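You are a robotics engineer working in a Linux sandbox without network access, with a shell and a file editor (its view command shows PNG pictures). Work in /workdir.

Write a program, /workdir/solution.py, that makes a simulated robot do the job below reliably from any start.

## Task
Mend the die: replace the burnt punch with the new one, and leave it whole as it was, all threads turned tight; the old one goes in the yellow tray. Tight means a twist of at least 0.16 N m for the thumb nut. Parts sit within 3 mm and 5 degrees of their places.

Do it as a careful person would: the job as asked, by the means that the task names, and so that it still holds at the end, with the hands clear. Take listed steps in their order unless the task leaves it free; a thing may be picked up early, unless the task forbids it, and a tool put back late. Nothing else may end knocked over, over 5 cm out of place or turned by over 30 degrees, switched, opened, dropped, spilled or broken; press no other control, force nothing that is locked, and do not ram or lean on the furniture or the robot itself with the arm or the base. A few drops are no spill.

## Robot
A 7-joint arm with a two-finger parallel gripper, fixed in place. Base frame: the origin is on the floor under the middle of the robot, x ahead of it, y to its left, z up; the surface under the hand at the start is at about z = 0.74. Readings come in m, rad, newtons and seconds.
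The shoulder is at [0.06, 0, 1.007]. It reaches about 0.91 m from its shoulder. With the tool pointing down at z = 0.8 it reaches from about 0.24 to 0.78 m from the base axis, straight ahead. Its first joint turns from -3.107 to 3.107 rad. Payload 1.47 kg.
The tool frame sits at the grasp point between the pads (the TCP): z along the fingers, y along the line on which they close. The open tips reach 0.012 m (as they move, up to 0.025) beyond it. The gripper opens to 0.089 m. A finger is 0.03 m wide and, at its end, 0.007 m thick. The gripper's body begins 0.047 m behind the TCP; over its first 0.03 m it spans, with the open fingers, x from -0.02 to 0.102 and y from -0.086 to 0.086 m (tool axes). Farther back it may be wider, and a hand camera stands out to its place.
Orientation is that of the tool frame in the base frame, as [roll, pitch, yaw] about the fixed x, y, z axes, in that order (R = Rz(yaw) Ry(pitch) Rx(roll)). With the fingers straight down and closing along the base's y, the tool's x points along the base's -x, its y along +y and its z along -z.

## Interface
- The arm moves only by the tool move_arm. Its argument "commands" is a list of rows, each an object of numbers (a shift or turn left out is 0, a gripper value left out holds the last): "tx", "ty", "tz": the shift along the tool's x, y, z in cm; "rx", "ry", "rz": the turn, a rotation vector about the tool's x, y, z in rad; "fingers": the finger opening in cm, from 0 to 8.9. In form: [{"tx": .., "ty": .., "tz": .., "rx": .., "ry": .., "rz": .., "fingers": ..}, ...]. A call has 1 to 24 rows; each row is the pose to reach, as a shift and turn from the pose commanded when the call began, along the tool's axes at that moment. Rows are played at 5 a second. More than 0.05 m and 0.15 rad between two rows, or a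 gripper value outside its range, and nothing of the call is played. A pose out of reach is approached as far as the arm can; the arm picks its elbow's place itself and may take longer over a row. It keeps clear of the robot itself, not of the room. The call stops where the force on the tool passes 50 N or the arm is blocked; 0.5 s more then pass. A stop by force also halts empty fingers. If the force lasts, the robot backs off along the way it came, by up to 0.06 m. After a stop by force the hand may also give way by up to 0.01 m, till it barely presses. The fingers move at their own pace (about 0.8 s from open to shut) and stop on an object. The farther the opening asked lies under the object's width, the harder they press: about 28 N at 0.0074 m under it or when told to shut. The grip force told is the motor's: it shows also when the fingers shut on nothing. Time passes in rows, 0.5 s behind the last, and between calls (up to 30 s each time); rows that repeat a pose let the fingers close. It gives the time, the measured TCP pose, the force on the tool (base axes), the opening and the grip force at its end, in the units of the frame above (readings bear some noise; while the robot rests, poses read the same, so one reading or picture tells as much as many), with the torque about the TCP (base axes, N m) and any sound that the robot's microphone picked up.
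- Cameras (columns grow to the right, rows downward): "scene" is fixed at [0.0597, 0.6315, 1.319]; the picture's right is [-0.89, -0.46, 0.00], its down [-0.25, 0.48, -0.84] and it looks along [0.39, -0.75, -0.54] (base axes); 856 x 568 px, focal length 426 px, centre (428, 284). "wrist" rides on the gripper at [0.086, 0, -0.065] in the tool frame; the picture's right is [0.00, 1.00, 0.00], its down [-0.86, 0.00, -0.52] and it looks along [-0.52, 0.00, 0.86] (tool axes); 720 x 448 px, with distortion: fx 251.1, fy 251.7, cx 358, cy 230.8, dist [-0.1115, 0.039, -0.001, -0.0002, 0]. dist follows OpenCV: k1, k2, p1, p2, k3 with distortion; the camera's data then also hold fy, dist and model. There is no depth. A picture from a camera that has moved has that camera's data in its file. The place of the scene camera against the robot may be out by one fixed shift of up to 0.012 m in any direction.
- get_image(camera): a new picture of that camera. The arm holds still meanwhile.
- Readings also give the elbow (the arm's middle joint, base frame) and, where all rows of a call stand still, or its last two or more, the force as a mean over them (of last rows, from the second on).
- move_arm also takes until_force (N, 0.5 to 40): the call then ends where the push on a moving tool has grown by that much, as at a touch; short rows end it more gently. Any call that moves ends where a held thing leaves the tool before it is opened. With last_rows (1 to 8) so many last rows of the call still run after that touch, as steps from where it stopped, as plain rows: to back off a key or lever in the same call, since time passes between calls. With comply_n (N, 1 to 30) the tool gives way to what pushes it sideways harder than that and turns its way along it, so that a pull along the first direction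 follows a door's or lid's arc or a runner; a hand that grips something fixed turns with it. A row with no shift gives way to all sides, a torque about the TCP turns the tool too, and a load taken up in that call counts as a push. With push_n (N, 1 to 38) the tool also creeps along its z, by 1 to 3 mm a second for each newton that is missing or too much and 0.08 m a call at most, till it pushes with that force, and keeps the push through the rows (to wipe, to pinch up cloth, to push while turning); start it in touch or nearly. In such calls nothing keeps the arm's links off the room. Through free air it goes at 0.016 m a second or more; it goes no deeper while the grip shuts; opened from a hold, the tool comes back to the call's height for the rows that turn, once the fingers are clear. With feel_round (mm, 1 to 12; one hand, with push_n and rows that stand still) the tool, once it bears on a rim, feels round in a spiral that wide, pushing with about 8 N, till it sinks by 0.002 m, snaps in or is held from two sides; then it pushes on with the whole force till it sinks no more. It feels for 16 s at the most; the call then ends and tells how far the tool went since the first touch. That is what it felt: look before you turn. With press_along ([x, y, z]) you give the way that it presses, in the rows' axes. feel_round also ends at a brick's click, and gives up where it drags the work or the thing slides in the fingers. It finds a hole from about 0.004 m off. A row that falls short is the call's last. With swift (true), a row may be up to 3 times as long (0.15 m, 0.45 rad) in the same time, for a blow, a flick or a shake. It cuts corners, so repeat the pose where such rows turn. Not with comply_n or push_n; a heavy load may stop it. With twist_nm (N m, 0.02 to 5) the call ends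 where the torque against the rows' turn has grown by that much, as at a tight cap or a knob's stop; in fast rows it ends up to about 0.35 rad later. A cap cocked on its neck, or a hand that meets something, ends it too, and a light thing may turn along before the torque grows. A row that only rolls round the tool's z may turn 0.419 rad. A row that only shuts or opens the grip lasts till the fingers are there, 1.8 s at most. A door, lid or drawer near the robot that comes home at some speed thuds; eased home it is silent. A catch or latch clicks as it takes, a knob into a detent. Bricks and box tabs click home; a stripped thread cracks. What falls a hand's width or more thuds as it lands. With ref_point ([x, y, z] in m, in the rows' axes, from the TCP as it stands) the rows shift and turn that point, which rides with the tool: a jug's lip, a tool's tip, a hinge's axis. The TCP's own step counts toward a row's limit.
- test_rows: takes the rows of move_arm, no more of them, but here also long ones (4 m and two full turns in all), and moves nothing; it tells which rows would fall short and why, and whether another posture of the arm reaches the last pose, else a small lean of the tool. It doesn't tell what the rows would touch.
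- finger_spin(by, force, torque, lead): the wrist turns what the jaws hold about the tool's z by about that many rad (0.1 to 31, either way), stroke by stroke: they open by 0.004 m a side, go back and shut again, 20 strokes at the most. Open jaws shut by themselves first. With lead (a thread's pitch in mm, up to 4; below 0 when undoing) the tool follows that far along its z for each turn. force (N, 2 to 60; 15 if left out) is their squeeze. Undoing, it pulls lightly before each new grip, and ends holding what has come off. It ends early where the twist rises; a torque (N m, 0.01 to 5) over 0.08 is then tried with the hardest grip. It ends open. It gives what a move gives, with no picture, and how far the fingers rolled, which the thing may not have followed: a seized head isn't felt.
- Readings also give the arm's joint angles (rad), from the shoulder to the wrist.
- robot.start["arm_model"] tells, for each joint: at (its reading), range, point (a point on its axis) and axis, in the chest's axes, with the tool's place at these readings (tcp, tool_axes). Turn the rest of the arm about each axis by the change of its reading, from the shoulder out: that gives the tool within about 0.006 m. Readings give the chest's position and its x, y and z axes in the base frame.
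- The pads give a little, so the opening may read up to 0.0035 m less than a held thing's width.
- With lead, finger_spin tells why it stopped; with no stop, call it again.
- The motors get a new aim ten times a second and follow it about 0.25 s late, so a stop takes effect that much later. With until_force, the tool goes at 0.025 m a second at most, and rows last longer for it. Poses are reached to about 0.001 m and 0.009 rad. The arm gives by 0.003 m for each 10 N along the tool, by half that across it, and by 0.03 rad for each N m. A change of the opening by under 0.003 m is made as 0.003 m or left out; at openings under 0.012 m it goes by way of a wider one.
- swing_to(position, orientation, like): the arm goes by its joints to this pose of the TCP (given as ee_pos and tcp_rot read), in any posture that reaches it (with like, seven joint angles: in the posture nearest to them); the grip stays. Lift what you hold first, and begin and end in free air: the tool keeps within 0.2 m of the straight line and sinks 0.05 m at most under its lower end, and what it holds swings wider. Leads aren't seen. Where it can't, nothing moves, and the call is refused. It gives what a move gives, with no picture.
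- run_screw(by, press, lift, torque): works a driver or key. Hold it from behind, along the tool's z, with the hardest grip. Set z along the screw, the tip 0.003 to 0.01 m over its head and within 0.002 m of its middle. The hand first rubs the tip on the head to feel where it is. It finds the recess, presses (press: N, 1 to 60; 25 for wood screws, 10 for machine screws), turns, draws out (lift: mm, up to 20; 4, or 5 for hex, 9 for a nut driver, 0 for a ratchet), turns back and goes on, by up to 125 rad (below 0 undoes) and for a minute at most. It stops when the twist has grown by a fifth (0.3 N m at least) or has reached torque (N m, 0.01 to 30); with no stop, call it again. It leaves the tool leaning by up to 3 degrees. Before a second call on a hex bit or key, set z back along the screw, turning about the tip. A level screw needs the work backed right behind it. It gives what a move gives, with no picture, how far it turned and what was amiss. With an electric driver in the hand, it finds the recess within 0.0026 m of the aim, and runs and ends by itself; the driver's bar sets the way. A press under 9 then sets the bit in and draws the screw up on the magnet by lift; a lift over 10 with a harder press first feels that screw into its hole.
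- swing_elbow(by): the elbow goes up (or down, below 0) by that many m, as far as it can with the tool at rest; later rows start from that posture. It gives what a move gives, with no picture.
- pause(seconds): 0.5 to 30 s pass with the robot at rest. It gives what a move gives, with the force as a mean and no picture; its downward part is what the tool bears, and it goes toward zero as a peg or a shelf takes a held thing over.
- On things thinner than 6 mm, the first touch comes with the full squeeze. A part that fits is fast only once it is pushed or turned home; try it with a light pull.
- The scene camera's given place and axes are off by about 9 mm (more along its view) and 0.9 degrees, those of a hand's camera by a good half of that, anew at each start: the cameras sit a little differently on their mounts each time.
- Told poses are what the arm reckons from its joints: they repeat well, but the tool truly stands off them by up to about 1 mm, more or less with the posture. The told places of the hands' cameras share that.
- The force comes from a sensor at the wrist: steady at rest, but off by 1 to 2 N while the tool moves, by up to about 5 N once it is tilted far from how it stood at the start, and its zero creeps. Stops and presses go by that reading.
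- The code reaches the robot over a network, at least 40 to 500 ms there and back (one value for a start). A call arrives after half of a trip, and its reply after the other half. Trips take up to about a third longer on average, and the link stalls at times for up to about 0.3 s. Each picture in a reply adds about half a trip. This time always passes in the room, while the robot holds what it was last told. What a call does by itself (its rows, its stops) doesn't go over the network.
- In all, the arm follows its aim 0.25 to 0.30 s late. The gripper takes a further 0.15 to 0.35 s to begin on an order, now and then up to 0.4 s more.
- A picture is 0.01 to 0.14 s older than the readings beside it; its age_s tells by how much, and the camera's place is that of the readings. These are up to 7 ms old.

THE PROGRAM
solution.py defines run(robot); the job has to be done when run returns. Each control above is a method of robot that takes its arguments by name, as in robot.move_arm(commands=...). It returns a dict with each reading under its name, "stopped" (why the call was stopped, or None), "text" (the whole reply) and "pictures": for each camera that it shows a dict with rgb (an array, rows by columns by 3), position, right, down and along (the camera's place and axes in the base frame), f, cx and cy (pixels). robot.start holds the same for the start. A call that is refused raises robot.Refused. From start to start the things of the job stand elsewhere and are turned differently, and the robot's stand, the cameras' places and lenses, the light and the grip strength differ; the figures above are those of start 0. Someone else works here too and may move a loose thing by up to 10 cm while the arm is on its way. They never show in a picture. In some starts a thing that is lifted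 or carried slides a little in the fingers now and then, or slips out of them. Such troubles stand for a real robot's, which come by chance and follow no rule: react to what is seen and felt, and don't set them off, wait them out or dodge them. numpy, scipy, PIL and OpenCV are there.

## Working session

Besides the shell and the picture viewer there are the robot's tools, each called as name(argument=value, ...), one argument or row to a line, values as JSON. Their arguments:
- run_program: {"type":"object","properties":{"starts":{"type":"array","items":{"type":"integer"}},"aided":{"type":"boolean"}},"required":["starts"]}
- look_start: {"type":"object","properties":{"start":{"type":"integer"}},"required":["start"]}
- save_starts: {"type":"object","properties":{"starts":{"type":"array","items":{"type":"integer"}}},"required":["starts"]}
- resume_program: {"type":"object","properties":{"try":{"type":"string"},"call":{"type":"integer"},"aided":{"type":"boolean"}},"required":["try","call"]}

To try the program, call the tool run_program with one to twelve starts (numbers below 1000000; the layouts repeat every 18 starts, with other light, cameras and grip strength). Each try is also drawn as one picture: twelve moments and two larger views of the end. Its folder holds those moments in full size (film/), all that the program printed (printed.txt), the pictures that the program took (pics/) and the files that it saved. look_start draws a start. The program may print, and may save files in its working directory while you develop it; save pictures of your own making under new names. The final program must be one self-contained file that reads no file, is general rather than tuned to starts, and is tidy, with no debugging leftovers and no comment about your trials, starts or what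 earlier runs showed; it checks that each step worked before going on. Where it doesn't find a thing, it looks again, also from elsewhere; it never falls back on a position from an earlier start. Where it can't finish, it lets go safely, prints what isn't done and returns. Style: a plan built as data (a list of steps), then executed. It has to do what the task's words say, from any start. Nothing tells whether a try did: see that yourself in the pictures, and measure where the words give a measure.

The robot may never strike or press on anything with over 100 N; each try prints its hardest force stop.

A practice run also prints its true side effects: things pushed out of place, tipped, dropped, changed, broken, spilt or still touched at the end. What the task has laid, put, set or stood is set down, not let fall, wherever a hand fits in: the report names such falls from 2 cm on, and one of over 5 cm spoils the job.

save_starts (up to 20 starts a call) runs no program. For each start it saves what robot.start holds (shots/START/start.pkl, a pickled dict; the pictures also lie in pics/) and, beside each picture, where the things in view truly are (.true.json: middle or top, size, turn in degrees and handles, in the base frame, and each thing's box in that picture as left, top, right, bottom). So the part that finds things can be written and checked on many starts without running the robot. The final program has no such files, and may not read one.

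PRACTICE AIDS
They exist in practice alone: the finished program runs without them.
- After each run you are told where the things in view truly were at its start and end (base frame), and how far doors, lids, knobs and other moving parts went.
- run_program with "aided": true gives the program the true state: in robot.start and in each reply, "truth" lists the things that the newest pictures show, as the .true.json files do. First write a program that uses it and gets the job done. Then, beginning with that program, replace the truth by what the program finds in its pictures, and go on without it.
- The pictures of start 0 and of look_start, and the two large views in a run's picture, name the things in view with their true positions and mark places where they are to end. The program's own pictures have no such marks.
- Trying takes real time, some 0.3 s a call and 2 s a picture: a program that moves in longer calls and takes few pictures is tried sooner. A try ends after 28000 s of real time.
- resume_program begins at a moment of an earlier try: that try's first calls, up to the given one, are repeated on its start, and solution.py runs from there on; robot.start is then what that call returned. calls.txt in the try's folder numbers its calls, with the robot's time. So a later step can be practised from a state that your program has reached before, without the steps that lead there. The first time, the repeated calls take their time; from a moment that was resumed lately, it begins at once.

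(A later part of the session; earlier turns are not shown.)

```bash
cd /workdir; cat dev/src/3*.py dev/src/4*.py
```

```text
# ---------------------------------------------------------------- the arm

class Arm:
    """Moves the tool to poses of the base frame; `aim` is the pose that was last commanded."""

    def __init__(self, robot):
        self.robot = robot
        self.held = None
        self.read(robot.start)
        self.aim = self.pose

    def read(self, reply):
        self.pose = moved(*reply['ee_pos'])
        self.pose[:3, :3] = Rotation.from_euler('xyz', reply['tcp_rot']).as_matrix()
        self.opening = reply['opening']
        self.joints = reply['joint angles']
        self.force = np.array(reply['ft_force'])
        self.twist = np.dot(reply['wrist_torque'], -self.pose[:3, 2])

    def play(self, steps, fingers=None, **options):
        """Plays rows of (shift, turn) in tool axes. Tells whether the call was stopped."""
        rows = [dict(zip(('tx', 'ty', 'tz', 'rx', 'ry', 'rz'), map(float, [*(100 * shift), *turn])))
                for shift, turn in steps]
        if fingers is not None:
            rows = [dict(row, fingers=100 * fingers) for row in rows]
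        reply = self.robot.move_arm(commands=rows, **options)
        self.read(reply)
        return bool(reply['stopped'])

    def has_lost_hold(self):
        return self.held is not None and self.opening < self.held.width - 0.006

    def follow(self, poses, fingers=None, **options):
        """Goes through the poses, one to a row. Tells whether it was stopped on the way."""
        for first in range(0, len(poses), 20):
            stretch, start = poses[first:first + 20], self.aim
            steps = [inverse(start) @ pose for pose in stretch]
            stopped = self.play([(step[:3, 3], rotvec(step)) for step in steps], fingers, **options)
            stopped = stopped or np.linalg.norm(place_of(self.pose) - place_of(stretch[-1])) > 0.01
            self.aim = self.stopping_place(start, stretch[-1]) if stopped else stretch[-1]
            if self.has_lost_hold():
                raise Trouble(f'the {self.held.name} slipped out of the fingers')
            if stopped:
                return True
        return False

    def stopping_place(self, start, end):
        """What stays commanded after a stop: on a straight line, the point that the tool reached."""
        way = place_of(end) - place_of(start)
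        share = way @ (place_of(self.pose) - place_of(start)) / max(way @ way, 1e-12)
        pose = moved(*(share * way)) @ start
        off = inverse(pose) @ self.pose
        straight = np.linalg.norm(off[:3, 3]) < 0.003 and np.linalg.norm(rotvec(off)) < 0.02
        return pose if straight else self.pose

    def route(self, goal, step):
        """Poses from the aim to the goal, eased at both ends, turning the way the last joint can."""
        (yaw, lean), (_, last_lean) = yaw_and_lean(self.aim), yaw_and_lean(goal)
        here, there = place_of(self.aim), place_of(goal)
        roll = self.joints[6] + wrap(roll_of(self.aim) - self.joints[6])
        turn = bearing(there) - bearing(here) - (roll_of(goal) - roll)
        count = 2 + int(max(np.linalg.norm(there - here) / step, abs(turn) / 0.13))
        while True:
            speed = np.minimum(np.minimum(np.arange(1, count + 1), np.arange(count, 0, -1)), 3)
            poses = [within_reach(leaned(pointing_down(here + t * (there - here), yaw + t * turn),
                                         lean + t * (last_lean - lean)))
                     for t in np.cumsum(speed) / speed.sum()]
            steps = [inverse(a) @ b for a, b in zip([self.aim] + poses, poses)]
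            if all(np.linalg.norm(s[:3, 3]) <= step and np.linalg.norm(rotvec(s)) <= 0.13 for s in steps):
                return poses
            count += 1 + count // 10

    def go(self, goal, fingers=None, step=0.045, **options):
        """A move through free air. The reading at its end corrects the reckoning of the aim."""
        poses = self.route(goal, step)
        if self.follow(poses + poses[-1:], fingers, **options):
            raise Trouble('the arm was stopped on its way')
        off = inverse(self.aim) @ self.pose
        self.aim = self.aim @ moved(*(0.5 * off[:3, 3])) @ turned(*(0.2 * rotvec(off)))

    def creep(self, z, force, step=0.002):
        """Straight up or down to a height. Tells whether it met a resistance of `force` before."""
        heights = np.linspace(self.aim[2, 3], z, 2 + int(abs(z - self.aim[2, 3]) / step))[1:]
        return self.follow([at_height(self.aim, height) for height in heights], until_force=force)

    def roll(self, angle, place, rate=0.41, **options):
        """Rolls about the tool's z (clockwise from above) while the TCP goes to a place close by."""
        shift = carry(inverse(self.aim), place)
        count = 1 + int(abs(angle) / rate)
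        stopped = self.play([(t * shift, (0, 0, t * angle)) for t in np.arange(1, count + 1) / count],
                            **options)
        self.aim = self.pose if stopped else self.aim @ moved(*shift) @ turned(z=angle)
        return stopped

    def fingers(self, opening):
        self.play([(np.zeros(3), np.zeros(3))] * 2, opening)

    def unwind(self):
        """Brings the elbow back over the middle, if the arm can; the tool ends where it is."""
        like = [bearing(place_of(self.aim)), 0.3, 0.0, 1.7, 0.0, 1.2 - 1.6 * tilt(self.aim), roll_of(self.aim)]
        try:
            self.read(self.robot.swing_to(
                position=place_of(self.aim).tolist(), like=[float(angle) for angle in like],
                orientation=Rotation.from_matrix(self.aim[:3, :3]).as_euler('xyz').tolist()))
        except self.robot.Refused:
            return
        self.aim = self.pose


# ---------------------------------------------------------------- the hand camera

def ramp(value, low, high):
    return np.clip((value - low) / (high - low), 0, 1).astype(np.float32)


def told_camera(picture):
    pose = moved(*picture['position'])
    axes = np.column_stack([picture['right'], picture['down'], picture['along']])
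    pose[:3, :3] = Rotation.from_matrix(axes).as_matrix()
    return pose


def grid(middle, reach, cell):
    """The (x, y) of the cells of a square map round a place."""
    steps = cell * np.arange(-int(reach / cell), int(reach / cell) + 1)
    return np.stack(np.meshgrid(middle[0] + steps, middle[1] + steps), -1)


class View:
    """A picture, with the camera's pose, the tool's pose and maps of its colours."""

    def __init__(self, picture, told_mount, mount, opening):
        self.tool = told_camera(picture) @ inverse(told_mount)
        self.mount, self.opening = mount, opening
        self.focal = np.array([picture['f'], picture.get('fy', picture['f'])])
        self.centre = np.array([picture['cx'], picture['cy']])
        self.dist = picture.get('dist', np.zeros(5))
        rgb = np.asarray(picture['rgb'], np.float32)
        r, g, b = cv2.split(cv2.GaussianBlur(rgb, (0, 0), 0.7))
        self.brightness = (r + g + b) / 3
        # Images in which a part of that colour is brighter than what lies round it.
        self.contrast = {'gold': np.minimum(r - b, 3 * b) + 0.3 * r, 'yellow': r - b, 'blue': b - r,
                         'black': np.minimum(2 * (r - g), (100 - self.brightness) / 2)}
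        r, g, b = cv2.split(cv2.GaussianBlur(rgb, (0, 0), 1.0) + 3)
        # How surely each pixel has that colour.
        warmth, orange = (r - b) / r, (r - g) / np.maximum(r - b, 1)
        yellow = ramp(warmth, 0.36, 0.5) * ramp(r - b, 12, 20)
        glare = ramp(g, 190, 210) * ramp(r - g, 20, 12) * ramp(g - b, 10, 25)
        self.colour = {
            'yellow': yellow,
            'gold': np.maximum(yellow * ramp(warmth, 0.92, 0.85) * ramp(orange, 0.58, 0.48), glare),
            'brown': (ramp((r - g) / r, 0.13, 0.2) * ramp(r, 125, 100)
                      * np.maximum(ramp(warmth, 0.68, 0.55), ramp(orange, 0.5, 0.62))),
            'blue': ramp((b - np.maximum(r, g)) / b, 0.15, 0.3),
            'green': ramp((g - np.maximum(r, b)) / g, 0.0, 0.06) * ramp(g - r, 55, 45),
            'black': (ramp((g - r) / g, 0.07, 0.01) * ramp(g, 125, 100)
                      * ramp(np.abs(r - b) / np.maximum(r, b), 0.48, 0.34))}

    @property
    def camera(self):
        return self.tool @ self.mount

    def project(self, points):
        local = carry(inverse(self.camera), points)
        x, y = np.moveaxis(local[..., :2] / np.maximum(local[..., 2:], 1e-3), -1, 0)
        k1, k2, p1, p2, k3 = self.dist
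        rr = np.minimum(x * x + y * y, 9)
        radial = 1 + rr * (k1 + rr * (k2 + rr * k3))
        bent = np.stack([x * radial + 2 * p1 * x * y + p2 * (rr + 2 * x * x),
                         y * radial + 2 * p2 * x * y + p1 * (rr + 2 * y * y)], -1)
        return bent * self.focal + self.centre

    def shows(self, points):
        """Which points are in the picture and not hidden by the hand."""
        pixels = self.project(points)
        free = np.all((pixels > 3) & (pixels < np.array(self.brightness.shape[::-1]) - 4), -1)
        eye = place_of(self.mount)
        ray = carry(inverse(self.tool), points) - eye
        free &= ray[..., 0] > -2.2 * ray[..., 2]
        for x in (-FINGER_HALF, 0, FINGER_HALF):
            share = (x - eye[0]) / np.minimum(ray[..., 0], -1e-6)
            aside = np.abs(eye[1] + share * ray[..., 1]) - self.opening / 2
            back = finger_tip(self.opening) + 0.001 - (eye[2] + share * ray[..., 2])
            free &= ~((share < 1) & (back > 0) & (aside > -0.001) & (aside < 0.012 + 0.3 * back))
        return free

    @staticmethod
    def pick(image, pixels):
        pixels = np.clip(pixels, -9, 9999).astype(np.float32)
        return cv2.remap(image, pixels[..., 0], pixels[..., 1], cv2.INTER_LINEAR)

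    def share(self, colour, points):
        """What share of the points shows a colour."""
        return np.mean(self.pick(self.colour[colour], self.project(points[None])))

    def map(self, image, cells, z):
        """The image as it falls on map cells at a height; 0 where they can't be seen."""
        points = np.dstack([cells, np.full(cells.shape[:2], z)])
        return self.pick(image, self.project(points)) * self.shows(points)


def footprint(shape, yaw, cell):
    """A small map of the distance from the shape's outline, negative inside."""
    tail = 0.0 if shape.round else shape.shank
    x, y = np.moveaxis(grid((0, 0), np.hypot(shape.length, shape.width) / 2 + tail + 0.015, cell), -1, 0)
    if shape.round:
        return np.hypot(x, y) - shape.width / 2
    along, across = x * np.cos(yaw) + y * np.sin(yaw), y * np.cos(yaw) - x * np.sin(yaw)
    gap = np.maximum(np.abs(along) - shape.length / 2, np.abs(across) - shape.width / 2)
    if tail:
        gap = np.minimum(gap, np.maximum(np.abs(along + (tail + shape.length / 2) / 2) - (tail + shape.length / 2) / 2,
                                         np.abs(across) - SHANK_RADIUS))
    return gap


def spot(view, shape, foot, middle, reach, least):
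    """Poses near a place where the view has a patch of the shape's colour and outline, with their
    scores, best first."""
    cell = max(0.0015 if shape.length < 0.1 else 0.003, reach / (200 if shape.round else 100))
    cells = grid(middle, reach + shape.length / 2 + shape.shank + 0.015, cell)
    colour = view.map(view.colour[shape.colour], cells, foot + shape.height)
    yaws = [0.0] if shape.round else np.arange(90 if shape.shank else 45) * np.pi / 45
    scores = []
    for yaw in yaws:
        gap = footprint(shape, yaw, cell)
        inside, around = gap < -0.002, (gap > 0.002) & (gap < 0.012)
        kernel = (inside / inside.sum() - around / around.sum()).astype(np.float32)
        scores.append(cv2.filter2D(colour, -1, kernel, borderType=cv2.BORDER_CONSTANT))
    score, best_yaw = np.max(scores, 0), np.argmax(scores, 0)
    score[np.linalg.norm(cells - middle[:2], axis=-1) > reach] = 0
    found = []
    while score.max() > least and len(found) < 10:
        peak = np.unravel_index(score.argmax(), score.shape)
        found.append((upright((*cells[peak], foot), yaws[best_yaw[peak]]), score[peak]))
        score[np.linalg.norm(cells - cells[peak], axis=-1) < 0.7 * (shape.length + shape.shank)] = 0
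    return found


def ring(x, z, size, count):
    """Points of a level circle and their outward directions."""
    angles = np.arange(count) * 2 * np.pi / count
    outward = np.column_stack([np.cos(angles), np.sin(angles), np.zeros(count)])
    return np.array([x, 0, z]) + size * outward, outward


def outline(part, eye):
    """The edges that a camera at `eye` (in the part's frame) sees sharply: points and directions."""
    if part.round:
        points, outward = ring(0, part.height, part.width / 2 - part.chamfer, 48)
        sight = (eye - points) / np.linalg.norm(eye - points, axis=1, keepdims=True)
        sharp = np.sum(sight * outward, 1) < 0.25      # the chamfer glints on the near side
        edges = [(points[sharp], outward[sharp])]
    else:
        edges = []
        for side in (-1, 1):
            edges.append(([(x, side * part.width / 2, part.height)
                           for x in np.linspace(-0.47, 0.47, 30) * part.length], [(0, side, 0)] * 30))
            edges.append(([(side * part.length / 2, y, part.height)
                           for y in np.linspace(-0.4, 0.4, 12) * part.width], [(side, 0, 0)] * 12))
    for x, size in part.holes:
        points, outward = ring(x, part.height + part.hub, size, 32 if part.round else 16)
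        edges.append((points, -outward))
    return np.vstack([edge[0] for edge in edges]), np.vstack([edge[1] for edge in edges])


def find_edges(view, image, points, outward, reach):
    """Where the image falls off most steeply near each point: pixel, direction, scale, clearness."""
    pixels = view.project(points)
    along = view.project(points + 1e-4 * np.cross([0, 0, 1], outward)) - pixels
    across = (view.project(points + 1e-4 * outward) - pixels) / 1e-4
    normal = along[:, ::-1] * [1, -1] / np.linalg.norm(along, axis=1, keepdims=True)
    scale = np.sum(normal * across, 1)
    normal, scale = normal * np.sign(scale)[:, None], np.abs(scale)
    window = np.maximum(reach * scale, 2.0)
    steps = np.arange(-int(window.max()) - 2, int(window.max()) + 2.1, 0.5)
    profile = view.pick(image, pixels[:, None] + steps[:, None] * normal[:, None])
    fall, steps = profile[:, :-4] - profile[:, 4:], steps[2:-2]
    best = np.argmax(np.where(np.abs(steps) <= window[:, None], fall, -np.inf)[:, 1:-1], 1) + 1
    before, peak, after = (fall[np.arange(len(best)), best + k] for k in (-1, 0, 1))
    offset = steps[best] + 0.5 * np.clip(0.5 * (after - before) / np.maximum(2 * peak - before - after, 1e-6), -1, 1)
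    return pixels + offset[:, None] * normal, normal, scale, peak > 6


def fit(view, part, guess, free, reach=0.004):
    """Lays the part's outline on the picture's edges. `free` names what may change: x, y, z, pitch
    and yaw in the part's own frame. Gives the pose and the share of the outline that was met; for a
    plate, of its sides or of its holes and ends, whichever is less."""
    axes = [('x', 'y', 'z', 'roll', 'pitch', 'yaw').index(name) for name in free.split()]
    top = moved(z=part.height)

    def pose_for(values):
        change = np.zeros(6)
        change[axes] = values
        return guess @ top @ moved(*(change[:3] / 1000)) @ turned(*(change[3:] / 100)) @ inverse(top)

    values = np.zeros(len(axes))
    for window in (reach, reach / 2, reach / 4, reach / 4):
        pose = pose_for(values)
        points, outward = outline(part, carry(inverse(pose), place_of(view.camera)))
        shown = view.shows(carry(pose, points))
        if shown.sum() < 12:
            return guess, 0.0
        points, outward = points[shown], outward[shown]
        edge, normal, scale, clear = find_edges(view, view.contrast[part.colour], carry(pose, points),
                                                outward @ pose[:3, :3].T, window)

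        def misses(values):
            return np.sum((view.project(carry(pose_for(values), points)) - edge) * normal, 1)

        values = least_squares(lambda v: np.append(misses(v) * clear, 0.02 * v), values,
                               loss='cauchy', f_scale=max(0.5, 0.3 * window * np.median(scale))).x
    left = misses(values)
    bleed = np.clip(np.median(left), -1.2, 0)       # a glaring face looks larger than it is
    met = clear & (np.abs(left - bleed) < np.maximum(0.8, 0.0006 * scale))
    sides = np.abs(outward[:, 0]) < 1e-6
    groups = [met] if part.round else [met[sides], met[~sides]]
    return pose_for(values), min(group.sum() / max(len(group), 8) for group in groups)


def hub_is_up(view, pose):
    """Whether a slanting view shows the dark side of a hub across a nut's face."""
    pose, _ = fit(view, replace(NUT, holes=()), pose, 'x y')
    eye = carry(inverse(pose), place_of(view.camera)) * (1, 1, 0)
    line = carry(pose, np.outer(np.linspace(0.0035, 0.012, 18), eye / np.linalg.norm(eye)) + (0, 0, HEAD))
    shade = view.pick(view.brightness, view.project(line[None]))[0]
    flanks = np.minimum(np.maximum.accumulate(shade), np.maximum.accumulate(shade[::-1])[::-1])
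    return np.any(shade < 0.75 * flanks)


def hub_is_ahead(view, pose):
    """Whether a nut on its rim, seen from above, stands out more toward +x in the middle than at its edges."""
    xs, middles = np.linspace(-0.018, 0.018, 37), []
    for ys in ((-0.004, 0, 0.004), (-0.013, -0.0115, 0.0115, 0.013)):
        gold = np.array([view.share('gold', carry(pose, [(x, y, 0.024) for y in ys])) for x in xs])
        middles.append(gold @ xs / max(gold.sum(), 1e-6))
    return middles[0] > middles[1]


class Floor:
    """A map of the bench from one view: how far each cell is from anything that is not bare bench."""
    CELL = 0.003

    def __init__(self, view, middle, reach, z):
        self.cells = grid(middle, reach, self.CELL)
        green = cv2.blur(view.map(view.colour['green'], self.cells, z), (3, 3))
        self.bare = np.pad(green[1:-1, 1:-1] > 0.4, 1)

    def claim(self, pose, length, width, bare=False):
        local = carry(inverse(pose), np.dstack([self.cells, np.zeros(self.bare.shape)]))
        self.bare[(np.abs(local[..., 0]) < length / 2) & (np.abs(local[..., 1]) < width / 2)] = bare

    def room(self):
        """A function that gives the free room round points."""
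        free = self.CELL * cv2.distanceTransform(self.bare.astype(np.uint8), cv2.DIST_L2, 5)

        def room_at(points):
            index = np.rint((points[..., :2] - self.cells[0, 0]) / self.CELL).astype(int)
            index = np.clip(index, 0, len(free) - 1)
            return free[index[..., 1], index[..., 0]]
        return room_at


@dataclass
class Sighting:
    """A part as it was seen: the shape of its posture, that shape's pose, and how sure this is."""
    shape: Part
    pose: np.ndarray
    view: View = None
    score: float = 0.0
```

```bash
cd /workdir; sed -n 1,370p dev/src/5*.py
```

```text
# ---------------------------------------------------------------- the job

class Job:
    """What is known of the bench, and the steps of the job."""

    def __init__(self, robot):
        self.robot, self.arm = robot, Arm(robot)
        self.told_mount = inverse(self.arm.pose) @ told_camera(robot.start['pictures']['wrist'])
        self.mount = self.told_mount
        self.bench = BENCH
        self.die = None         # on the bench under the die's middle; x along it, y toward the robot
        self.socket = None      # the burnt punch's place along the die
        self.fitted = {RIGHT_NUT, LEFT_NUT, PLATE, BAR, OLD_PUNCH}
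        self.last = {}          # where each loose part was last seen, put or lost
        self.dropped = set()
        self.berth = {}         # a place on the bench for each part
        self.failed = []        # tool poses from which the part now wanted could not be gripped
        self.in_hand = None     # the held part's pose in the tool's frame

    def in_die(self, along, height):
        return self.die @ moved(x=along, z=height)

    def home(self, part):
        return self.in_die(self.socket if part.shank else part.along, part.seat)

    def over_die(self, pose):
        x, y, _ = carry(inverse(self.die), place_of(pose))
        return abs(x) < 0.11 and abs(y) < 0.035

    def top(self):
        """The height of the die's uppermost plate as it now stands."""
        return max([PUNCH_PLATE_TOP] + [layer.seat + layer.height for layer in self.fitted & {BAR, PLATE}])

    # ------------------------------------------------------------ moving about

    def clear_height(self):
        """Where the TCP has to be for the fingers and what they hold to clear the die."""
        return self.bench + DIE_TOP + 0.018 + (self.arm.held.grip if self.arm.held else FINGER_TIP)

    def mind_elbow(self, limit):
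        """The elbow drifts sideways as the tool goes about. Past a limit it is brought back."""
        arm = self.arm
        if abs(arm.joints[2]) > limit:
            arm.go(at_height(arm.aim, max(arm.aim[2, 3], self.clear_height() + 0.07)))
            arm.unwind()

    def lane_to(self, tool):
        """Stops on the way from the low lane in front of the die to a place over a tool pose: up a
        ramp to the die, or just along the lane. None if the lane does not lead there."""
        ahead = carry(inverse(self.die), place_of(tool))[1]
        high, low = (at_height(tool, self.clear_height() - dip) for dip in (0, LANE_DIP))
        if self.over_die(tool):
            return [moved(*((LANE - ahead) * self.die[:3, 1])) @ low, high]
        return [low] if ahead > LANE - 0.03 else None

    def travel(self, goal, fingers=None):
        """Up to where everything clears the die, across, and gently down to the goal. A round
        part is kept low where that can be done, so that it does not bounce far if it falls."""
        arm, clear = self.arm, self.clear_height()
        self.mind_elbow(1.5 if arm.held else 0.7)
        out, back = (self.lane_to(arm.aim), self.lane_to(goal)) if arm.held and arm.held.round else (None, None)
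        if out and back and not (self.over_die(arm.aim) and self.over_die(goal)):
            stops = out[::-1] + back
        else:
            if arm.aim[2, 3] < clear - 0.003:
                arm.go(at_height(arm.aim, clear))
            stops = [at_height(goal, max(clear, goal[2, 3]))]
            if arm.held and goal[2, 3] < clear - LANE_DIP:
                stops.append(at_height(goal, clear - LANE_DIP))
        for stop in stops:
            arm.go(stop, fingers)
        if abs(goal[2, 3] - stops[-1][2, 3]) > 0.001:
            arm.go(goal, step=0.02, until_force=10)

    def look(self, picture=None):
        picture = picture or self.robot.get_image(camera='wrist')['pictures']['wrist']
        return View(picture, self.told_mount, self.mount, self.arm.opening)

    def look_down(self, place, height=0.21, yaw=None):
        """A view with the camera over a place, the TCP at a height over the bench."""
        yaw = bearing(place) if yaw is None else yaw
        self.travel(pointing_down((place[0], place[1], self.bench + height), yaw) @ moved(x=-CAMERA_OUT),
                    fingers=None if self.arm.held else 0.07)
        return self.look()

    def touch(self, part):
        """Feels for the top of a part in the die. Gives how much higher it is than expected."""
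        top = carry(self.home(part), (0, 0, part.height))
        tool = pointing_down(top + (0, 0, FINGER_TIP + 0.015), heading(self.die))
        self.travel(min(spun(tool, 2), key=lambda tool: abs(roll_of(tool))), fingers=0.013)
        if not self.arm.creep(tool[2, 3] - 0.035, force=4):
            raise Trouble(f'the {part.name} was not felt')
        return self.arm.pose[2, 3] - finger_tip(self.arm.opening) - top[2]

    def feel_seated(self, part):
        if abs(self.touch(part)) > 0.003:
            raise Trouble(f'the {part.name} is not down in its place')

    # ------------------------------------------------------------ finding the die

    def nuts_seen(self, view, middle, reach):
        """The two thumb nuts on a blue plate near a place, or None."""
        for plate, _ in spot(view, PLATE, self.bench + PLATE.seat, middle, reach, 0.4):
            nuts = [spot(view, NUT, self.bench + NUT.seat, carry(plate, (along, 0, 0)), 0.03, 0.5)
                    for along in (-POST, POST)]
            if all(nuts) and abs(distance(nuts[0][0][0], nuts[1][0][0]) - 2 * POST) < 0.015:
                return [place_of(found[0][0]) for found in nuts]
        return None

    def set_die(self, nuts):
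        middle, way = (nuts[0] + nuts[1]) / 2, nuts[1] - nuts[0]
        yaw = np.arctan2(way[1], way[0])
        if np.sin(yaw - bearing(middle)) < 0:
            yaw += np.pi
        self.die = upright((middle[0], middle[1], self.bench), yaw)

    def find_die(self):
        """Looks over whatever resembles the blue plate, then over the whole bench."""
        view = self.look(self.robot.start['pictures']['wrist'])
        hints = spot(view, PLATE, self.bench + PLATE.seat, SHOULDER + (0.45, 0, 0), 0.6, 0.15)
        ways = [bearing(place_of(pose)) for pose, _ in hints if 0.4 < radius(place_of(pose)) < 0.8][:2]
        for way in ways + [0, -0.4, -0.8, -1.2, 0.4, 0.8, 1.2]:
            place = SHOULDER + 0.68 * np.array([np.cos(way), np.sin(way), 0])
            nuts = self.nuts_seen(self.look_down(place, 0.33), place, 0.3)
            if nuts:
                return self.set_die(nuts)
        raise Trouble('the die was not found')

    def feel_height(self):
        self.bench += self.touch(PLATE)
        self.die = at_height(self.die, self.bench)

    def calibrate(self):
        """Sights the nuts from several sides and solves for the camera's mount and their places."""
        nuts, sightings = (RIGHT_NUT, LEFT_NUT), []
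        for along, height, turn in ((POST, 0.20, 0), (0.03, 0.27, 0), (0, 0.21, 1), (POST, 0.21, 1),
                                    (-POST, 0.21, 1), (-0.03, 0.27, 2), (-POST, 0.20, 2)):
            view = self.look_down(place_of(self.in_die(along, 0)), height, heading(self.die) - turn * np.pi / 2)
            for nut in nuts:
                for guess, _ in spot(view, nut, self.bench + nut.seat, place_of(self.home(nut)), 0.03, 0.5)[:1]:
                    pose, met = fit(view, nut, guess, 'x y z')
                    if met > 0.55:
                        top = carry(pose, (0, 0, nut.height))
                        sightings.append((view, nut, view.project(top), np.linalg.norm(top - place_of(view.camera))))
        if min(sum(seen is nut for _, seen, _, _ in sightings) for nut in nuts) < 3:
            raise Trouble('the thumb nuts were not seen well enough')

        def unpack(values):
            tops = {nut: carry(self.home(nut), (*shift, nut.height))
                    for nut, shift in zip(nuts, (values[6:8], values[8:]))}
            return self.told_mount @ moved(*values[:3]) @ turned(*values[3:6]), tops

        def misses(values):
            mount, tops = unpack(values)
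            result = [values[:3] / 0.03, values[3:6] / 0.05]
            for view, nut, pixel, depth in sightings:
                view.mount = mount
                result.append((view.project(tops[nut]) - pixel) * depth / view.focal / 0.001)
            return np.concatenate(result)

        solved = least_squares(misses, np.zeros(10), loss='soft_l1', f_scale=0.5, x_scale=0.01)
        self.mount, tops = unpack(solved.x)
        self.set_die(list(tops.values()))
        if (np.median(np.abs(solved.fun[6:])) > 0.7
                or abs(np.linalg.norm(tops[LEFT_NUT] - tops[RIGHT_NUT]) - 2 * POST) > 0.003):
            raise Trouble('the camera could not be calibrated')

    def find_burnt_punch(self):
        """The darker of the two punch heads."""
        view = self.look_down(place_of(self.die))
        shade = {along: np.median(view.map(view.brightness, grid(place_of(self.in_die(along, 0)), 0.005, 0.001),
                                           self.bench + BAR.seat)) for along in (-SOCKET, SOCKET)}
        if min(shade.values()) > 0.75 * max(shade.values()):
            raise Trouble('the burnt punch could not be told from the sound one')
        self.socket = min(shade, key=shade.get)

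    # ------------------------------------------------------------ finding loose parts

    def postures(self, part):
        """The ways in which a part may lie: shape, height of its foot, and what is unknown of its pose."""
        if part not in self.last or part is TRAY:
            return [(part, 0.0, 'x y' if part.round else 'x y yaw')]
        if part.round:
            return ([(part, foot, 'x y') for foot in (0.0, self.top(), part.seat if part.shank else STUD_TOP)]
                    + [(ON_ITS_SIDE[part], foot, '') for foot in (0.0, self.top())])
        return [(part, 0.0, 'x y yaw')] + [(part, foot, 'x y z roll pitch yaw') for foot in (
            part.seat, (part.seat + STUD_TOP) / 2, STUD_TOP, 0.01)]

    def can_lie(self, part, pose, foot):
        """Whether a part at this place would have its foot at that height over the bench."""
        if not self.over_die(pose):
            return foot < 0.03 and radius(place_of(pose)) < 0.9
        if part.round and distance(pose, self.home(part)) < 0.007:
            return foot == STUD_TOP or (part.shank > 0 and foot > 0.03)
        return foot == self.top() if part.round else foot > 0.03

    def sight(self, view, part, postures, middle, reach, least):
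        """What the view shows of a part near a place, the surest sighting first."""
        others = [self.home(nut) for nut in self.fitted & {RIGHT_NUT, LEFT_NUT}]
        others += [pose for other, pose in self.last.items() if other is not part and other.colour == part.colour]
        if self.socket and part.round:
            others.append(self.in_die(-self.socket, 0))
        sightings = []
        for rank, (shape, foot, free) in enumerate(postures):
            for pose, score in spot(view, shape, self.bench + foot, middle, reach, 0.4 if shape.sharp else least + 0.1):
                if not self.can_lie(part, pose, foot) or any(distance(pose, other) < 0.015 for other in others):
                    continue
                met = 0.0
                if shape.sharp:
                    on_posts = not shape.round and self.over_die(pose)      # which fill its holes
                    pose, met = fit(view, replace(shape, holes=()) if on_posts else shape, pose, free,
                                    0.008 if 'pitch' in free else 0.004)
                    if met < least:
                        continue
                    score = 1 + met + 0.2 * (rank == 0)
                elif not shape.round:       # a lying part matches in more than its head
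                    score += 0.2
                if met >= SURE or foot > 0 or not part.round or self.stands_alone(view, shape, pose):
                    sightings.append(Sighting(shape, pose, view, score))
        return sorted(sightings, key=lambda sighting: -sighting.score)

    @staticmethod
    def stands_alone(view, shape, pose):
        """Tells a small thing on the bench from a like patch on a larger one, such as the tray."""
        around = carry(pose, ring(0, 0, 0.03, 24)[0])
        return view.share('green', around) > 0.45 and (shape.colour != 'gold' or view.share('yellow', around) < 0.22)

    @staticmethod
    def has_hole(seen):
        """Tells a nut, or a picture of one, from the head of a punch."""
        face = seen.view.map(seen.view.brightness, grid(place_of(seen.pose), 0.005, 0.001),
                             seen.pose[2, 3] + seen.shape.height)
        return np.ptp(face) > 0.45 * np.median(face)

    def lookouts(self, last):
        """Views (place, height, yaw) to search with: where a thing should be, then all round the die."""
        along = heading(self.die)
        views = [] if last is None else [(place_of(last), 0.21, None), (place_of(last), 0.33, None)]
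        round_die = ((-0.08, 0.03, along), (0.08, 0.03, along + np.pi), (0, 0.14, None),
                     (-0.12, -0.08, None), (0.12, -0.08, None))
        return views + [(carry(self.die, (x, y, 0)), 0.31, yaw) for x, y, yaw in round_die]

    def measure(self, part, postures, hint, least):
        """A close look at a hint: from straight over it, then from beside that. None if it is false."""
        place = place_of(hint.pose)
        for aside in (0.0, 0.06):
            view = self.look_down(carry(upright(place, bearing(place)), (0, aside, 0)),
                                  0.21 + 0.5 * (place[2] - self.bench))
            for seen in self.sight(view, part, postures, place, 0.04, least):
                if not (seen.shape is NEW_PUNCH and self.has_hole(seen)):
                    return seen
        return None

    def locate_hub(self, seen):
        """Settles on which side a dropped nut has its hub."""
        if seen.shape is NUT_ON_RIM:
            return replace(seen, pose=seen.pose @ turned(z=np.pi * hub_is_ahead(seen.view, seen.pose)))
        tools = [moved(z=0.06) @ pose @ grasp(NUT) for pose in spun(seen.pose, 12)]
        self.travel(min(tools, key=lambda tool: self.strain(tool, 0.07)), fingers=0.07)
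        return replace(seen, shape=NUT_ON_FACE) if hub_is_up(self.look(), seen.pose) else seen

    def search(self, part, least):
        """Goes from view to view till a hint of the part bears a close look. None if none does."""
        last, postures, tried = self.last.get(part), self.postures(part), []
        for place, height, yaw in self.lookouts(last):
            view = self.look_down(place, height, yaw)
            hints = self.sight(view, part, postures, place, 0.15 if height < 0.3 else 0.35, least - 0.2)
            if last is not None:
                hints.sort(key=lambda hint: distance(hint.pose, last) - 0.1 * hint.score)
            for hint in hints[:4]:
                if any(distance(hint.pose, other) < 0.015 for other in tried):
                    continue
                seen = self.measure(part, postures, hint, least)
                if seen is not None:
                    return seen
                tried.append(hint.pose)
        return None

    def find(self, part):
        """Finds a loose part and measures it. A second search asks less of its looks."""
        seen = self.search(part, SURE) or self.search(part, LIKELY)
        if seen is None:
            raise Lost(f'the {part.name} was not found')
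        self.last[part] = seen.pose
        return self.locate_hub(seen) if part.along and part in self.dropped else seen

    def free_place(self, part):
        """A bare place in front of the die. Room is left for the plates that have yet to come off."""
        view = self.look_down(carry(self.die, (0.05, 0.12, 0)), 0.30)
        floor = Floor(view, carry(self.die, (0.05, 0.2, 0)), 0.36, self.bench)
        places = carry(self.die, [(x, y, 0) for x in np.arange(-0.24, 0.32, 0.01)
                                  for y in np.arange(0.135, 0.34, 0.005)])
        waiting = [plate for plate in (PLATE, BAR) if plate in self.fitted and part.round]
        for other in waiting + [part]:
            spine = np.outer(np.linspace(-0.5, 0.5, 9) * (other.length - other.width), self.die[:3, 0])
            room = floor.room()(places[:, None] + spine).min(1) - other.width / 2
            room[(radius(places) < 0.29) | (radius(places) > 0.66)] = 0
            astray = np.linalg.norm(places - carry(self.die, (*BERTHS[other], 0)), axis=1)
            best = np.argmax(np.minimum(room, 0.045) - 0.08 * astray)
            pose = upright(places[best], heading(self.die))
            floor.claim(pose, other.length, other.width)
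        if room[best] < 0.02:
            raise Trouble(f'there is no room for the {part.name}')
        self.berth[part] = pose

    # ------------------------------------------------------------ choosing holds

    def crowding(self, tool, opening):
        """By how much the hand comes too close to the die as it now stands."""
        points, gaps = hand_points(opening)
        local = np.abs(carry(inverse(self.die) @ tool, points))
        boxes = [(0, 0.125, 0.04, 0.03), (0, 0.108, 0.024, PUNCH_PLATE_TOP),
                 (SOCKET, 0.009, 0.009, BAR.seat), (POST, 0.012, 0.012, DIE_TOP if PLATE in self.fitted else STUD_TOP)]
        boxes += [(0, layer.length / 2, layer.width / 2, layer.seat + layer.height)
                  for layer in self.fitted & {BAR, PLATE}]
        worst = 0.0
        for x, *half in boxes:
            outside = np.abs(local - (x, 0, 0)) - half
            gap = np.linalg.norm(np.maximum(outside, 0), axis=1) + np.minimum(outside.max(1), 0)
            worst = max(worst, np.max(gaps - gap))
        return worst

    def strain(self, tool, opening):
        """How poor a tool pose is. Over 1 it is out of reach or too close to the die."""
        lean = yaw_and_lean(tool)[1]
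        way = bearing(place_of(tool))
        return (300 * max(0, span(moved(z=0.045) @ tool) - SPAN) + 200 * self.crowding(tool, opening)
                + 0.05 * abs(roll_of(tool)) + 10 * max(0, abs(roll_of(tool)) - MAX_ROLL)
                + 0.3 * abs(lean @ (np.cos(way), np.sin(way), 0)) + 2 * max(0, np.linalg.norm(lean) - 1.3))

    def floor_round(self, seen, view):
        """The free room round a sighted part, as a view shows it."""
        floor = Floor(view, place_of(seen.pose), 0.22, self.bench)
        floor.claim(seen.pose, 1.3 * seen.shape.length, 1.3 * seen.shape.width, bare=True)
        if not seen.shape.round:
            floor.claim(seen.pose @ moved(x=-seen.shape.shank / 2), 1.8 * seen.shape.shank, seen.shape.width, bare=True)
        return floor.room()

    def clutter(self, tool, opening, room):
        """How close the lower parts of the hand come to other things. Over 1 a finger would land on one."""
        points = carry(tool, hand_points(opening)[0])
        heights, gaps = points[:, 2] - self.bench, room(points)
        if heights.min() > 0.08:
            return 0.0
        return 0.9 * np.mean(ramp(gaps[heights <= 0.08], 0.015, 0)) + np.any((heights < 0.02) & (gaps == 0))

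    def best_hold(self, seen, pitches, goals=()):
        """The handiest hold on a sighted part that also suits one of the goals, or None."""
        shape, opening = seen.shape, seen.shape.width + 0.018
        room = seen.view and self.floor_round(seen, seen.view)
        options = []
        for pose in spun(seen.pose, 24 if shape.round and room else 2):
            for pitch in pitches:
                tool = pose @ grasp(shape, pitch)
                strain, clutter = self.strain(tool, opening), self.clutter(tool, opening, room) if room else 0.0
                if max(strain, clutter) >= 1 or (room and self.has_failed(tool)):
                    continue
                in_hand = between_pads(shape, inverse(tool) @ seen.pose)
                arrival = min([self.strain(goal @ inverse(in_hand), opening) for goal in goals], default=0)
                if arrival < 1:
                    options.append((strain + arrival + abs(pitch) + 2 * clutter, tool))
        return min(options, key=lambda option: option[0])[1] if options else None

    def has_failed(self, tool):
        return any(distance(tool, other) < 0.025 and np.linalg.norm(rotvec(inverse(other) @ tool)) < 0.7
                   for other in self.failed)

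    # ------------------------------------------------------------ handling

    def lower_to(self, tool):
```

```bash
cd /workdir; sed -n 371,730p dev/src/5*.py
```

```text
        """Down to a hold. Fingers that meet something just short of it stay a little higher."""
        arm = self.arm
        arm.go(at_height(tool, arm.aim[2, 3]))
        free = arm.force[2]
        arm.creep(tool[2, 3], force=5, step=0.004)
        if arm.pose[2, 3] > tool[2, 3] + 0.004:
            raise Trouble('the fingers met something on their way down')
        if arm.force[2] > free + 1.5:
            arm.go(at_height(arm.aim, arm.pose[2, 3] + 0.0025))

    def grip(self, part):
        self.arm.fingers(0)
        if abs(self.arm.opening - part.width) > 0.003:
            self.arm.fingers(part.width + 0.018)
            raise Trouble(f'the fingers did not close on the {part.name}')
        self.arm.held = part

    def release(self, gap=0.014):
        part, self.arm.held = self.arm.held, None
        self.arm.fingers(part.width + gap)

    def confirm(self, seen):
        """Makes sure that a part on the bench has not been moved since it was sighted."""
        if self.over_die(seen.pose):
            return
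        view, shape = self.look(), seen.shape
        if shape.sharp:
            pose, met = fit(view, shape, seen.pose, 'x y' if shape.round else 'x y yaw')
            there = met > 0.3 and distance(pose, seen.pose) < (0.005 if shape.round else 0.003)
        else:
            there = view.share(shape.colour, carry(seen.pose, ring(0, shape.height, 0.005, 12)[0])) > 0.4
        if not there:
            raise Trouble(f'the {shape.name} is not where it was')

    def take(self, part, seen, tool):
        """Grips a sighted part and draws it straight up."""
        arm, shape, pose = self.arm, seen.shape, seen.pose
        self.failed.append(tool)
        self.travel(moved(z=0.04) @ tool, fingers=shape.width + 0.018)
        self.confirm(seen)
        self.lower_to(tool)
        self.confirm(seen)
        self.grip(part)
        self.failed.clear()
        self.in_hand = between_pads(shape, inverse(arm.pose) @ pose)
        self.fitted.discard(part)
        if arm.creep(tool[2, 3] + (0.042 if self.over_die(pose) else 0.015), force=20, step=0.005):
            arm.creep(tool[2, 3], force=20)
            self.release()
            self.last[part] = pose
            if part.along and self.over_die(pose):      # a nut whose thread has taken
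                self.fitted.add(part)
            raise Trouble(f'the {part.name} is stuck')

    def drag(self, seen):
        """Draws a part that lies too close to other things into the open, under the fingertips."""
        arm, shape = self.arm, seen.shape
        self.failed.clear()
        room = self.floor_round(seen, self.look_down(place_of(seen.pose), 0.33))
        spine = carry(seen.pose, np.outer(np.linspace(-0.5, 0.5, 9) * max(0, shape.length - shape.width), (1, 0, 0)))
        way = max(ring(0, 0, 0.055, 24)[0], key=lambda way: sum(room(spine + t * way).min() for t in (0.3, 0.6, 1)))
        top = carry(seen.pose, (0, 0, shape.height + shape.hub if shape.sharp else shape.width))
        tool = min((pointing_down(top, yaw, pitch) @ moved(z=-FINGER_TIP)
                    for yaw in np.arange(24) * np.pi / 12 for pitch in np.arange(-0.3, 0.61, 0.15)),
                   key=lambda tool: self.strain(tool, 0.0) + self.clutter(tool, 0.0, room) + tilt(tool))
        if self.over_die(seen.pose) or self.strain(tool, 0.0) > 2:
            raise Trouble(f'the {shape.name} lies where the hand cannot get at it')
        self.travel(moved(z=0.025) @ tool, fingers=0.0)
        arm.creep(tool[2, 3] - 0.01, force=5)
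        arm.follow([moved(*(t * way)) @ arm.aim for t in np.maximum(0, np.linspace(-0.4, 1, 15))], push_n=12)
        arm.follow([moved(z=z) @ arm.aim for z in (0.015, 0.03, 0.045, 0.045)])
        arm.aim = arm.pose      # a push leaves the commanded pose unknown

    def stand(self, heel=(0.0, 0.0, 0.0)):
        """Where fallen parts are tipped up: on top of the die, since the hand lying level needs room
        under it. With a heel, the pose of a part that has been tipped onto it there."""
        x, z, turn = heel
        slant = np.cos(bearing(place_of(self.die)) - heading(self.die))
        place = carry(self.die, (0.045 * slant, 0.004, self.top()))
        return upright(place, bearing(place)) @ inverse(moved(x=x, z=z) @ turned(y=turn))

    def tip_up(self, shape):
        """Gives the held part a quarter turn toward upright, in the arm's plane, and sets it down."""
        self.bring([self.stand()], 0.015)
        self.mind_elbow(0.3)
        tool = self.stand(shape.heel) @ inverse(self.in_hand)
        self.arm.go(moved(z=0.02) @ tool)
        self.set_down(tool)

    def fetch(self, part, goals, pitches=(0.0,)):
        """Picks a part up from wherever it is, in a hold that suits one of the goals, and gives its
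        shape. One that has fallen over is first tipped up, one that lies badly first moved."""
        for _ in range(ATTEMPTS):
            seen = Sighting(part, self.home(part)) if part in self.fitted else self.find(part)
            shape = seen.shape
            tool = (self.best_hold(seen, np.arange(-0.25, 0.06, 0.05), [self.stand(shape.heel)]) if shape.heel
                    else self.best_hold(seen, pitches, goals))
            if tool is not None:
                self.take(part, seen, tool)
                if not shape.heel:
                    return shape
                self.tip_up(shape)
                continue
            tool = self.best_hold(seen, np.arange(-0.3, 0.61, 0.15) if part.round else pitches)
            if tool is None:
                self.drag(seen)
            else:
                self.free_place(part)
                self.take(part, seen, tool)
                self.lay_aside()
        raise Trouble(f'no hold was found on the {part.name}')

    def bring(self, goals, above):
        """Takes the held part to a height over the handiest goal. Gives the tool's pose at that goal."""
        arm = self.arm

        def effort(goal):
            tool = goal @ inverse(self.in_hand)
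            return (self.strain(tool, arm.held.width + 0.014) + 0.1 * abs(roll_of(tool) - roll_of(arm.aim))
                    + 10 * distance(goal, goals[0]))

        tool = min(goals, key=effort) @ inverse(self.in_hand)
        self.travel(moved(z=above + 0.012) @ tool)
        return tool

    def set_down(self, tool):
        """Lowers the held part till the ground bears it, and lets go."""
        arm = self.arm
        if not (arm.creep(tool[2, 3] + 0.008, force=4, step=0.004) or arm.creep(tool[2, 3] - 0.015, force=4)):
            raise Trouble(f'the {arm.held.name} found no ground')
        self.last[arm.held] = upright(place_of(at_height(tool @ self.in_hand, self.bench)))
        self.release()
        arm.go(moved(z=0.035) @ arm.aim, step=0.02)

    def berth_poses(self, part):
        if not part.round:
            return spun(self.berth[part], 2)
        place = place_of(self.berth[part])
        return [upright(place, bearing(place) + turn) for turn in np.arange(-3, 4) * 0.5]

    def lay_aside(self):
        self.set_down(self.bring(self.berth_poses(self.arm.held), 0.015))

    def recover(self):
        """After a step that failed: notes where a part was lost, or lays aside the one still held."""
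        part = self.arm.held
        if self.arm.has_lost_hold():
            self.last[part], self.arm.held = self.arm.pose, None
            self.dropped.add(part)
        elif part in self.fitted:
            self.release()
        elif part is not None:
            if part not in self.berth:
                self.free_place(part)
            self.lay_aside()

    # ------------------------------------------------------------ the plates and the punches

    def take_off(self, part):
        if part not in self.berth:
            self.free_place(part)
        if part.along and part in self.fitted:
            self.unscrew(part)
        elif part.along and distance(self.find(part).pose, self.berth[part]) < 0.08:
            return
        else:
            self.fetch(part, self.berth_poses(part))
        self.lay_aside()

    def put_in(self, part):
        """Lowers a plate over the posts, or the new punch into its socket, and feels that it is down."""
        arm, goals = self.arm, spun(self.home(part), 2)
        self.fetch(part, goals, np.arange(-0.2, 0.41, 0.05) if part.round else (0.0,))
        above = (PUNCH_PLATE_TOP if part.round else STUD_TOP) - part.seat
        tool = self.bring(goals, above)
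        for shift in [np.zeros(3), *ring(0, 0, 0.002, 6)[0]]:
            arm.go(moved(*shift) @ at_height(tool, arm.aim[2, 3]))
            arm.creep(tool[2, 3] - 0.004, force=8)
            if arm.pose[2, 3] < tool[2, 3] + max(0.008, part.shank / 2):      # it may have slid in the fingers
                break
            arm.creep(tool[2, 3] + above + 0.012, force=20, step=0.005)
        else:
            raise Trouble(f'the {part.name} did not go home')
        self.release()
        self.last[part] = self.home(part)
        arm.go(moved(z=0.035) @ arm.aim, step=0.02)
        self.feel_seated(part)
        self.fitted.add(part)
        self.last.pop(part)

    def in_tray(self, tray):
        """Whether something dark of a punch's size shows in the tray."""
        cells = grid(place_of(tray.pose), 0.08, 0.001)
        local = np.abs(carry(inverse(tray.pose), np.dstack([cells, np.zeros(cells.shape[:2])])))
        inner = (local[..., 0] < TRAY.length / 2 - 0.004) & (local[..., 1] < TRAY.width / 2 - 0.004)
        brown, shade = (tray.view.map(image, cells, self.bench + TRAY.height)[inner]
                        for image in (tray.view.colour['brown'], tray.view.brightness))
        return np.sum(brown[shade < 0.6 * np.median(shade)]) > 120

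    def discard_old_punch(self):
        tray = self.find(TRAY)
        if OLD_PUNCH not in self.fitted and self.in_tray(tray):
            return
        goals = [upright(carry(tray.pose, (x, y, TRAY_FLOOR)), bearing(place_of(tray.pose)) + turn)
                 for x, y in ((0, 0), (-0.025, 0), (0.025, 0), (0, -0.012), (0, 0.012))
                 for turn in np.arange(-4, 5) * 0.3]
        if self.fetch(OLD_PUNCH, goals, np.arange(0, 0.61, 0.05)) is not OLD_PUNCH:
            goals = [goal @ moved(x=0.01) for goal in goals]        # it lies, with its shank behind
        tool = self.bring(goals, TRAY.height)
        if not spot(self.look(), TRAY, self.bench, place_of(tray.pose), 0.012, 0.4):
            raise Trouble('the tray is not where it was')
        self.set_down(tool)
        if not self.in_tray(self.find(TRAY)):
            raise Trouble('the burnt punch is not in the tray')

    # ------------------------------------------------------------ the nuts

    def nut_hold(self, nut):
        """The nut's home, turned to face outward, and the pitch with which the arm reaches over it."""
        place = place_of(self.home(nut))
        home = upright(place, bearing(place))
        for pitch in np.arange(0, 0.2, 0.005):
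            if span(moved(z=0.016) @ home @ grasp(nut, pitch)) <= SPAN:
                return home, pitch
        raise Trouble(f'the {nut.name} is out of reach')

    def nut_is_fast(self):
        """A light pull on the gripped nut."""
        return self.arm.creep(self.arm.aim[2, 3] + 0.005, force=4, step=0.001)

    def unscrew(self, nut):
        """Turns a nut off its stud, stroke by stroke, and ends holding it."""
        arm = self.arm
        home, pitch = self.nut_hold(nut)
        seat = home @ grasp(nut, pitch)
        self.travel(moved(z=0.03) @ seat @ turned(z=MAX_ROLL), fingers=nut.width + 0.014)
        self.lower_to(seat @ turned(z=MAX_ROLL))
        for stroke in range(1, 15):
            place = place_of(seat) + (0, 0, min(stroke * 2 * MAX_ROLL * THREAD_LEAD, STUD_TOP - nut.seat + 0.001))
            self.grip(nut)
            arm.roll(-2 * MAX_ROLL, place)
            self.fitted.discard(nut)
            if not self.nut_is_fast():
                self.in_hand = inverse(grasp(nut))
                return
            self.fitted.add(nut)
            self.release(0.008)
            arm.roll(2 * MAX_ROLL, place)
        raise Trouble(f'the {nut.name} does not come off')

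    def start_nut(self, nut):
        """Sets a nut on its stud and turns it till the thread takes."""
        if nut in self.fitted:
            return
        arm = self.arm
        home, pitch = self.nut_hold(nut)
        goal = moved(z=STUD_TOP - nut.seat) @ home
        self.fetch(nut, (), (pitch,))
        tool = self.bring([goal], 0.0)
        for _ in range(2):
            if not arm.creep(tool[2, 3] - 0.004, force=4, step=0.001):
                raise Trouble('the stud was not felt')
            arm.roll(MAX_ROLL, place_of(at_height(tool, arm.pose[2, 3] - 0.001)), twist_nm=0.1)
            if self.nut_is_fast():
                break
            arm.go(moved(z=0.012) @ tool)
        else:
            raise Trouble(f'the thread of the {nut.name} did not take')
        self.release(0.008)
        self.fitted.add(nut)
        self.last.pop(nut)

    def tighten(self, nut):
        """Runs a started nut down, then turns it in small steps till the twist is reached."""
        arm = self.arm
        home, pitch = self.nut_hold(nut)
        seat = home @ grasp(nut, pitch)
        rise = STUD_TOP - nut.seat - 0.001
        self.travel(moved(z=rise + 0.03) @ seat @ turned(z=-MAX_ROLL), fingers=nut.width + 0.014)
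        self.lower_to(moved(z=rise) @ seat @ turned(z=-MAX_ROLL))
        for _ in range(14):
            turn, rate = (2 * MAX_ROLL, 0.41) if rise > 0.0015 else (3.4, 0.15)
            rise = max(0.0, rise - turn * THREAD_LEAD)
            self.grip(nut)
            seated = arm.roll(turn, place_of(seat) + (0, 0, rise), rate, twist_nm=0.1)
            self.release(0.008)
            if seated:
                break
            arm.roll(-turn, place_of(seat) + (0, 0, rise))
        arm.go(seat @ turned(z=-0.9))
        zero = arm.twist
        self.grip(nut)
        for _ in range(15):
            arm.roll(0.12, place_of(seat), rate=0.04)
            if arm.twist - zero > TIGHT:
                break
        else:
            raise Trouble(f'the {nut.name} does not get tight')
        self.release()
        self.feel_seated(nut)

    def withdraw(self):
        self.travel(at_height(self.arm.aim, self.bench + 0.32))


PLAN = [
    ('find the die', Job.find_die),
    ('feel its height', Job.feel_height),
    ('calibrate the camera', Job.calibrate),
    ('find the new punch', Job.find, NEW_PUNCH),
    ('find the tray', Job.find, TRAY),
    ('take off the right thumb nut', Job.take_off, RIGHT_NUT),
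    ('take off the left thumb nut', Job.take_off, LEFT_NUT),
    ('take off the top plate', Job.take_off, PLATE),
    ('take off the backing bar', Job.take_off, BAR),
    ('find the burnt punch', Job.find_burnt_punch),
    ('put the burnt punch in the tray', Job.discard_old_punch),
    ('put the new punch in', Job.put_in, NEW_PUNCH),
    ('put the backing bar back', Job.put_in, BAR),
    ('put the top plate back', Job.put_in, PLATE),
    ('start the left thumb nut', Job.start_nut, LEFT_NUT),
    ('turn the left thumb nut tight', Job.tighten, LEFT_NUT),
    ('start the right thumb nut', Job.start_nut, RIGHT_NUT),
    ('turn the right thumb nut tight', Job.tighten, RIGHT_NUT),
    ('see that the burnt punch is still in the tray', Job.discard_old_punch),
]


def attempt(job, name, action, *arguments):
    """Does one step, again from its beginning whenever it fails. Tells whether it was done."""
    for _ in range(ATTEMPTS):
        try:
            job.recover()
            action(job, *arguments)
            return True
        except (Trouble, job.robot.Refused) as trouble:
            print(f'{name}: {trouble}')
            if isinstance(trouble, Lost):
                break
    return False


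def run(robot):
    job = Job(robot)
    for number, step in enumerate(PLAN):
        if not attempt(job, *step):
            print('Not done: ' + '; '.join(name for name, *_ in PLAN[number:]) + '.')
            break
    else:
        print('The die is mended.')
    attempt(job, 'withdraw', Job.withdraw)
```

```bash
cd /workdir; cat dev/src/*.py > solution.py; python -m py_compile solution.py && wc -l solution.py; tail -5 solution.py; grep -n -i -E "truth|open\(|pickle|DROP_|hook" solution.py; python -m pyflakes solution.py 2>&1 | head; md5sum solution.py
```

```text
1330 solution.py
            print('Not done: ' + '; '.join(name for name, *_ in PLAN[number:]) + '.')
            break
    else:
        print('The die is mended.')
    attempt(job, 'withdraw', Job.withdraw)
python3.13: No module named pyflakes
ec1f2775a21d47c55def35fdcc693ef0  solution.py
```

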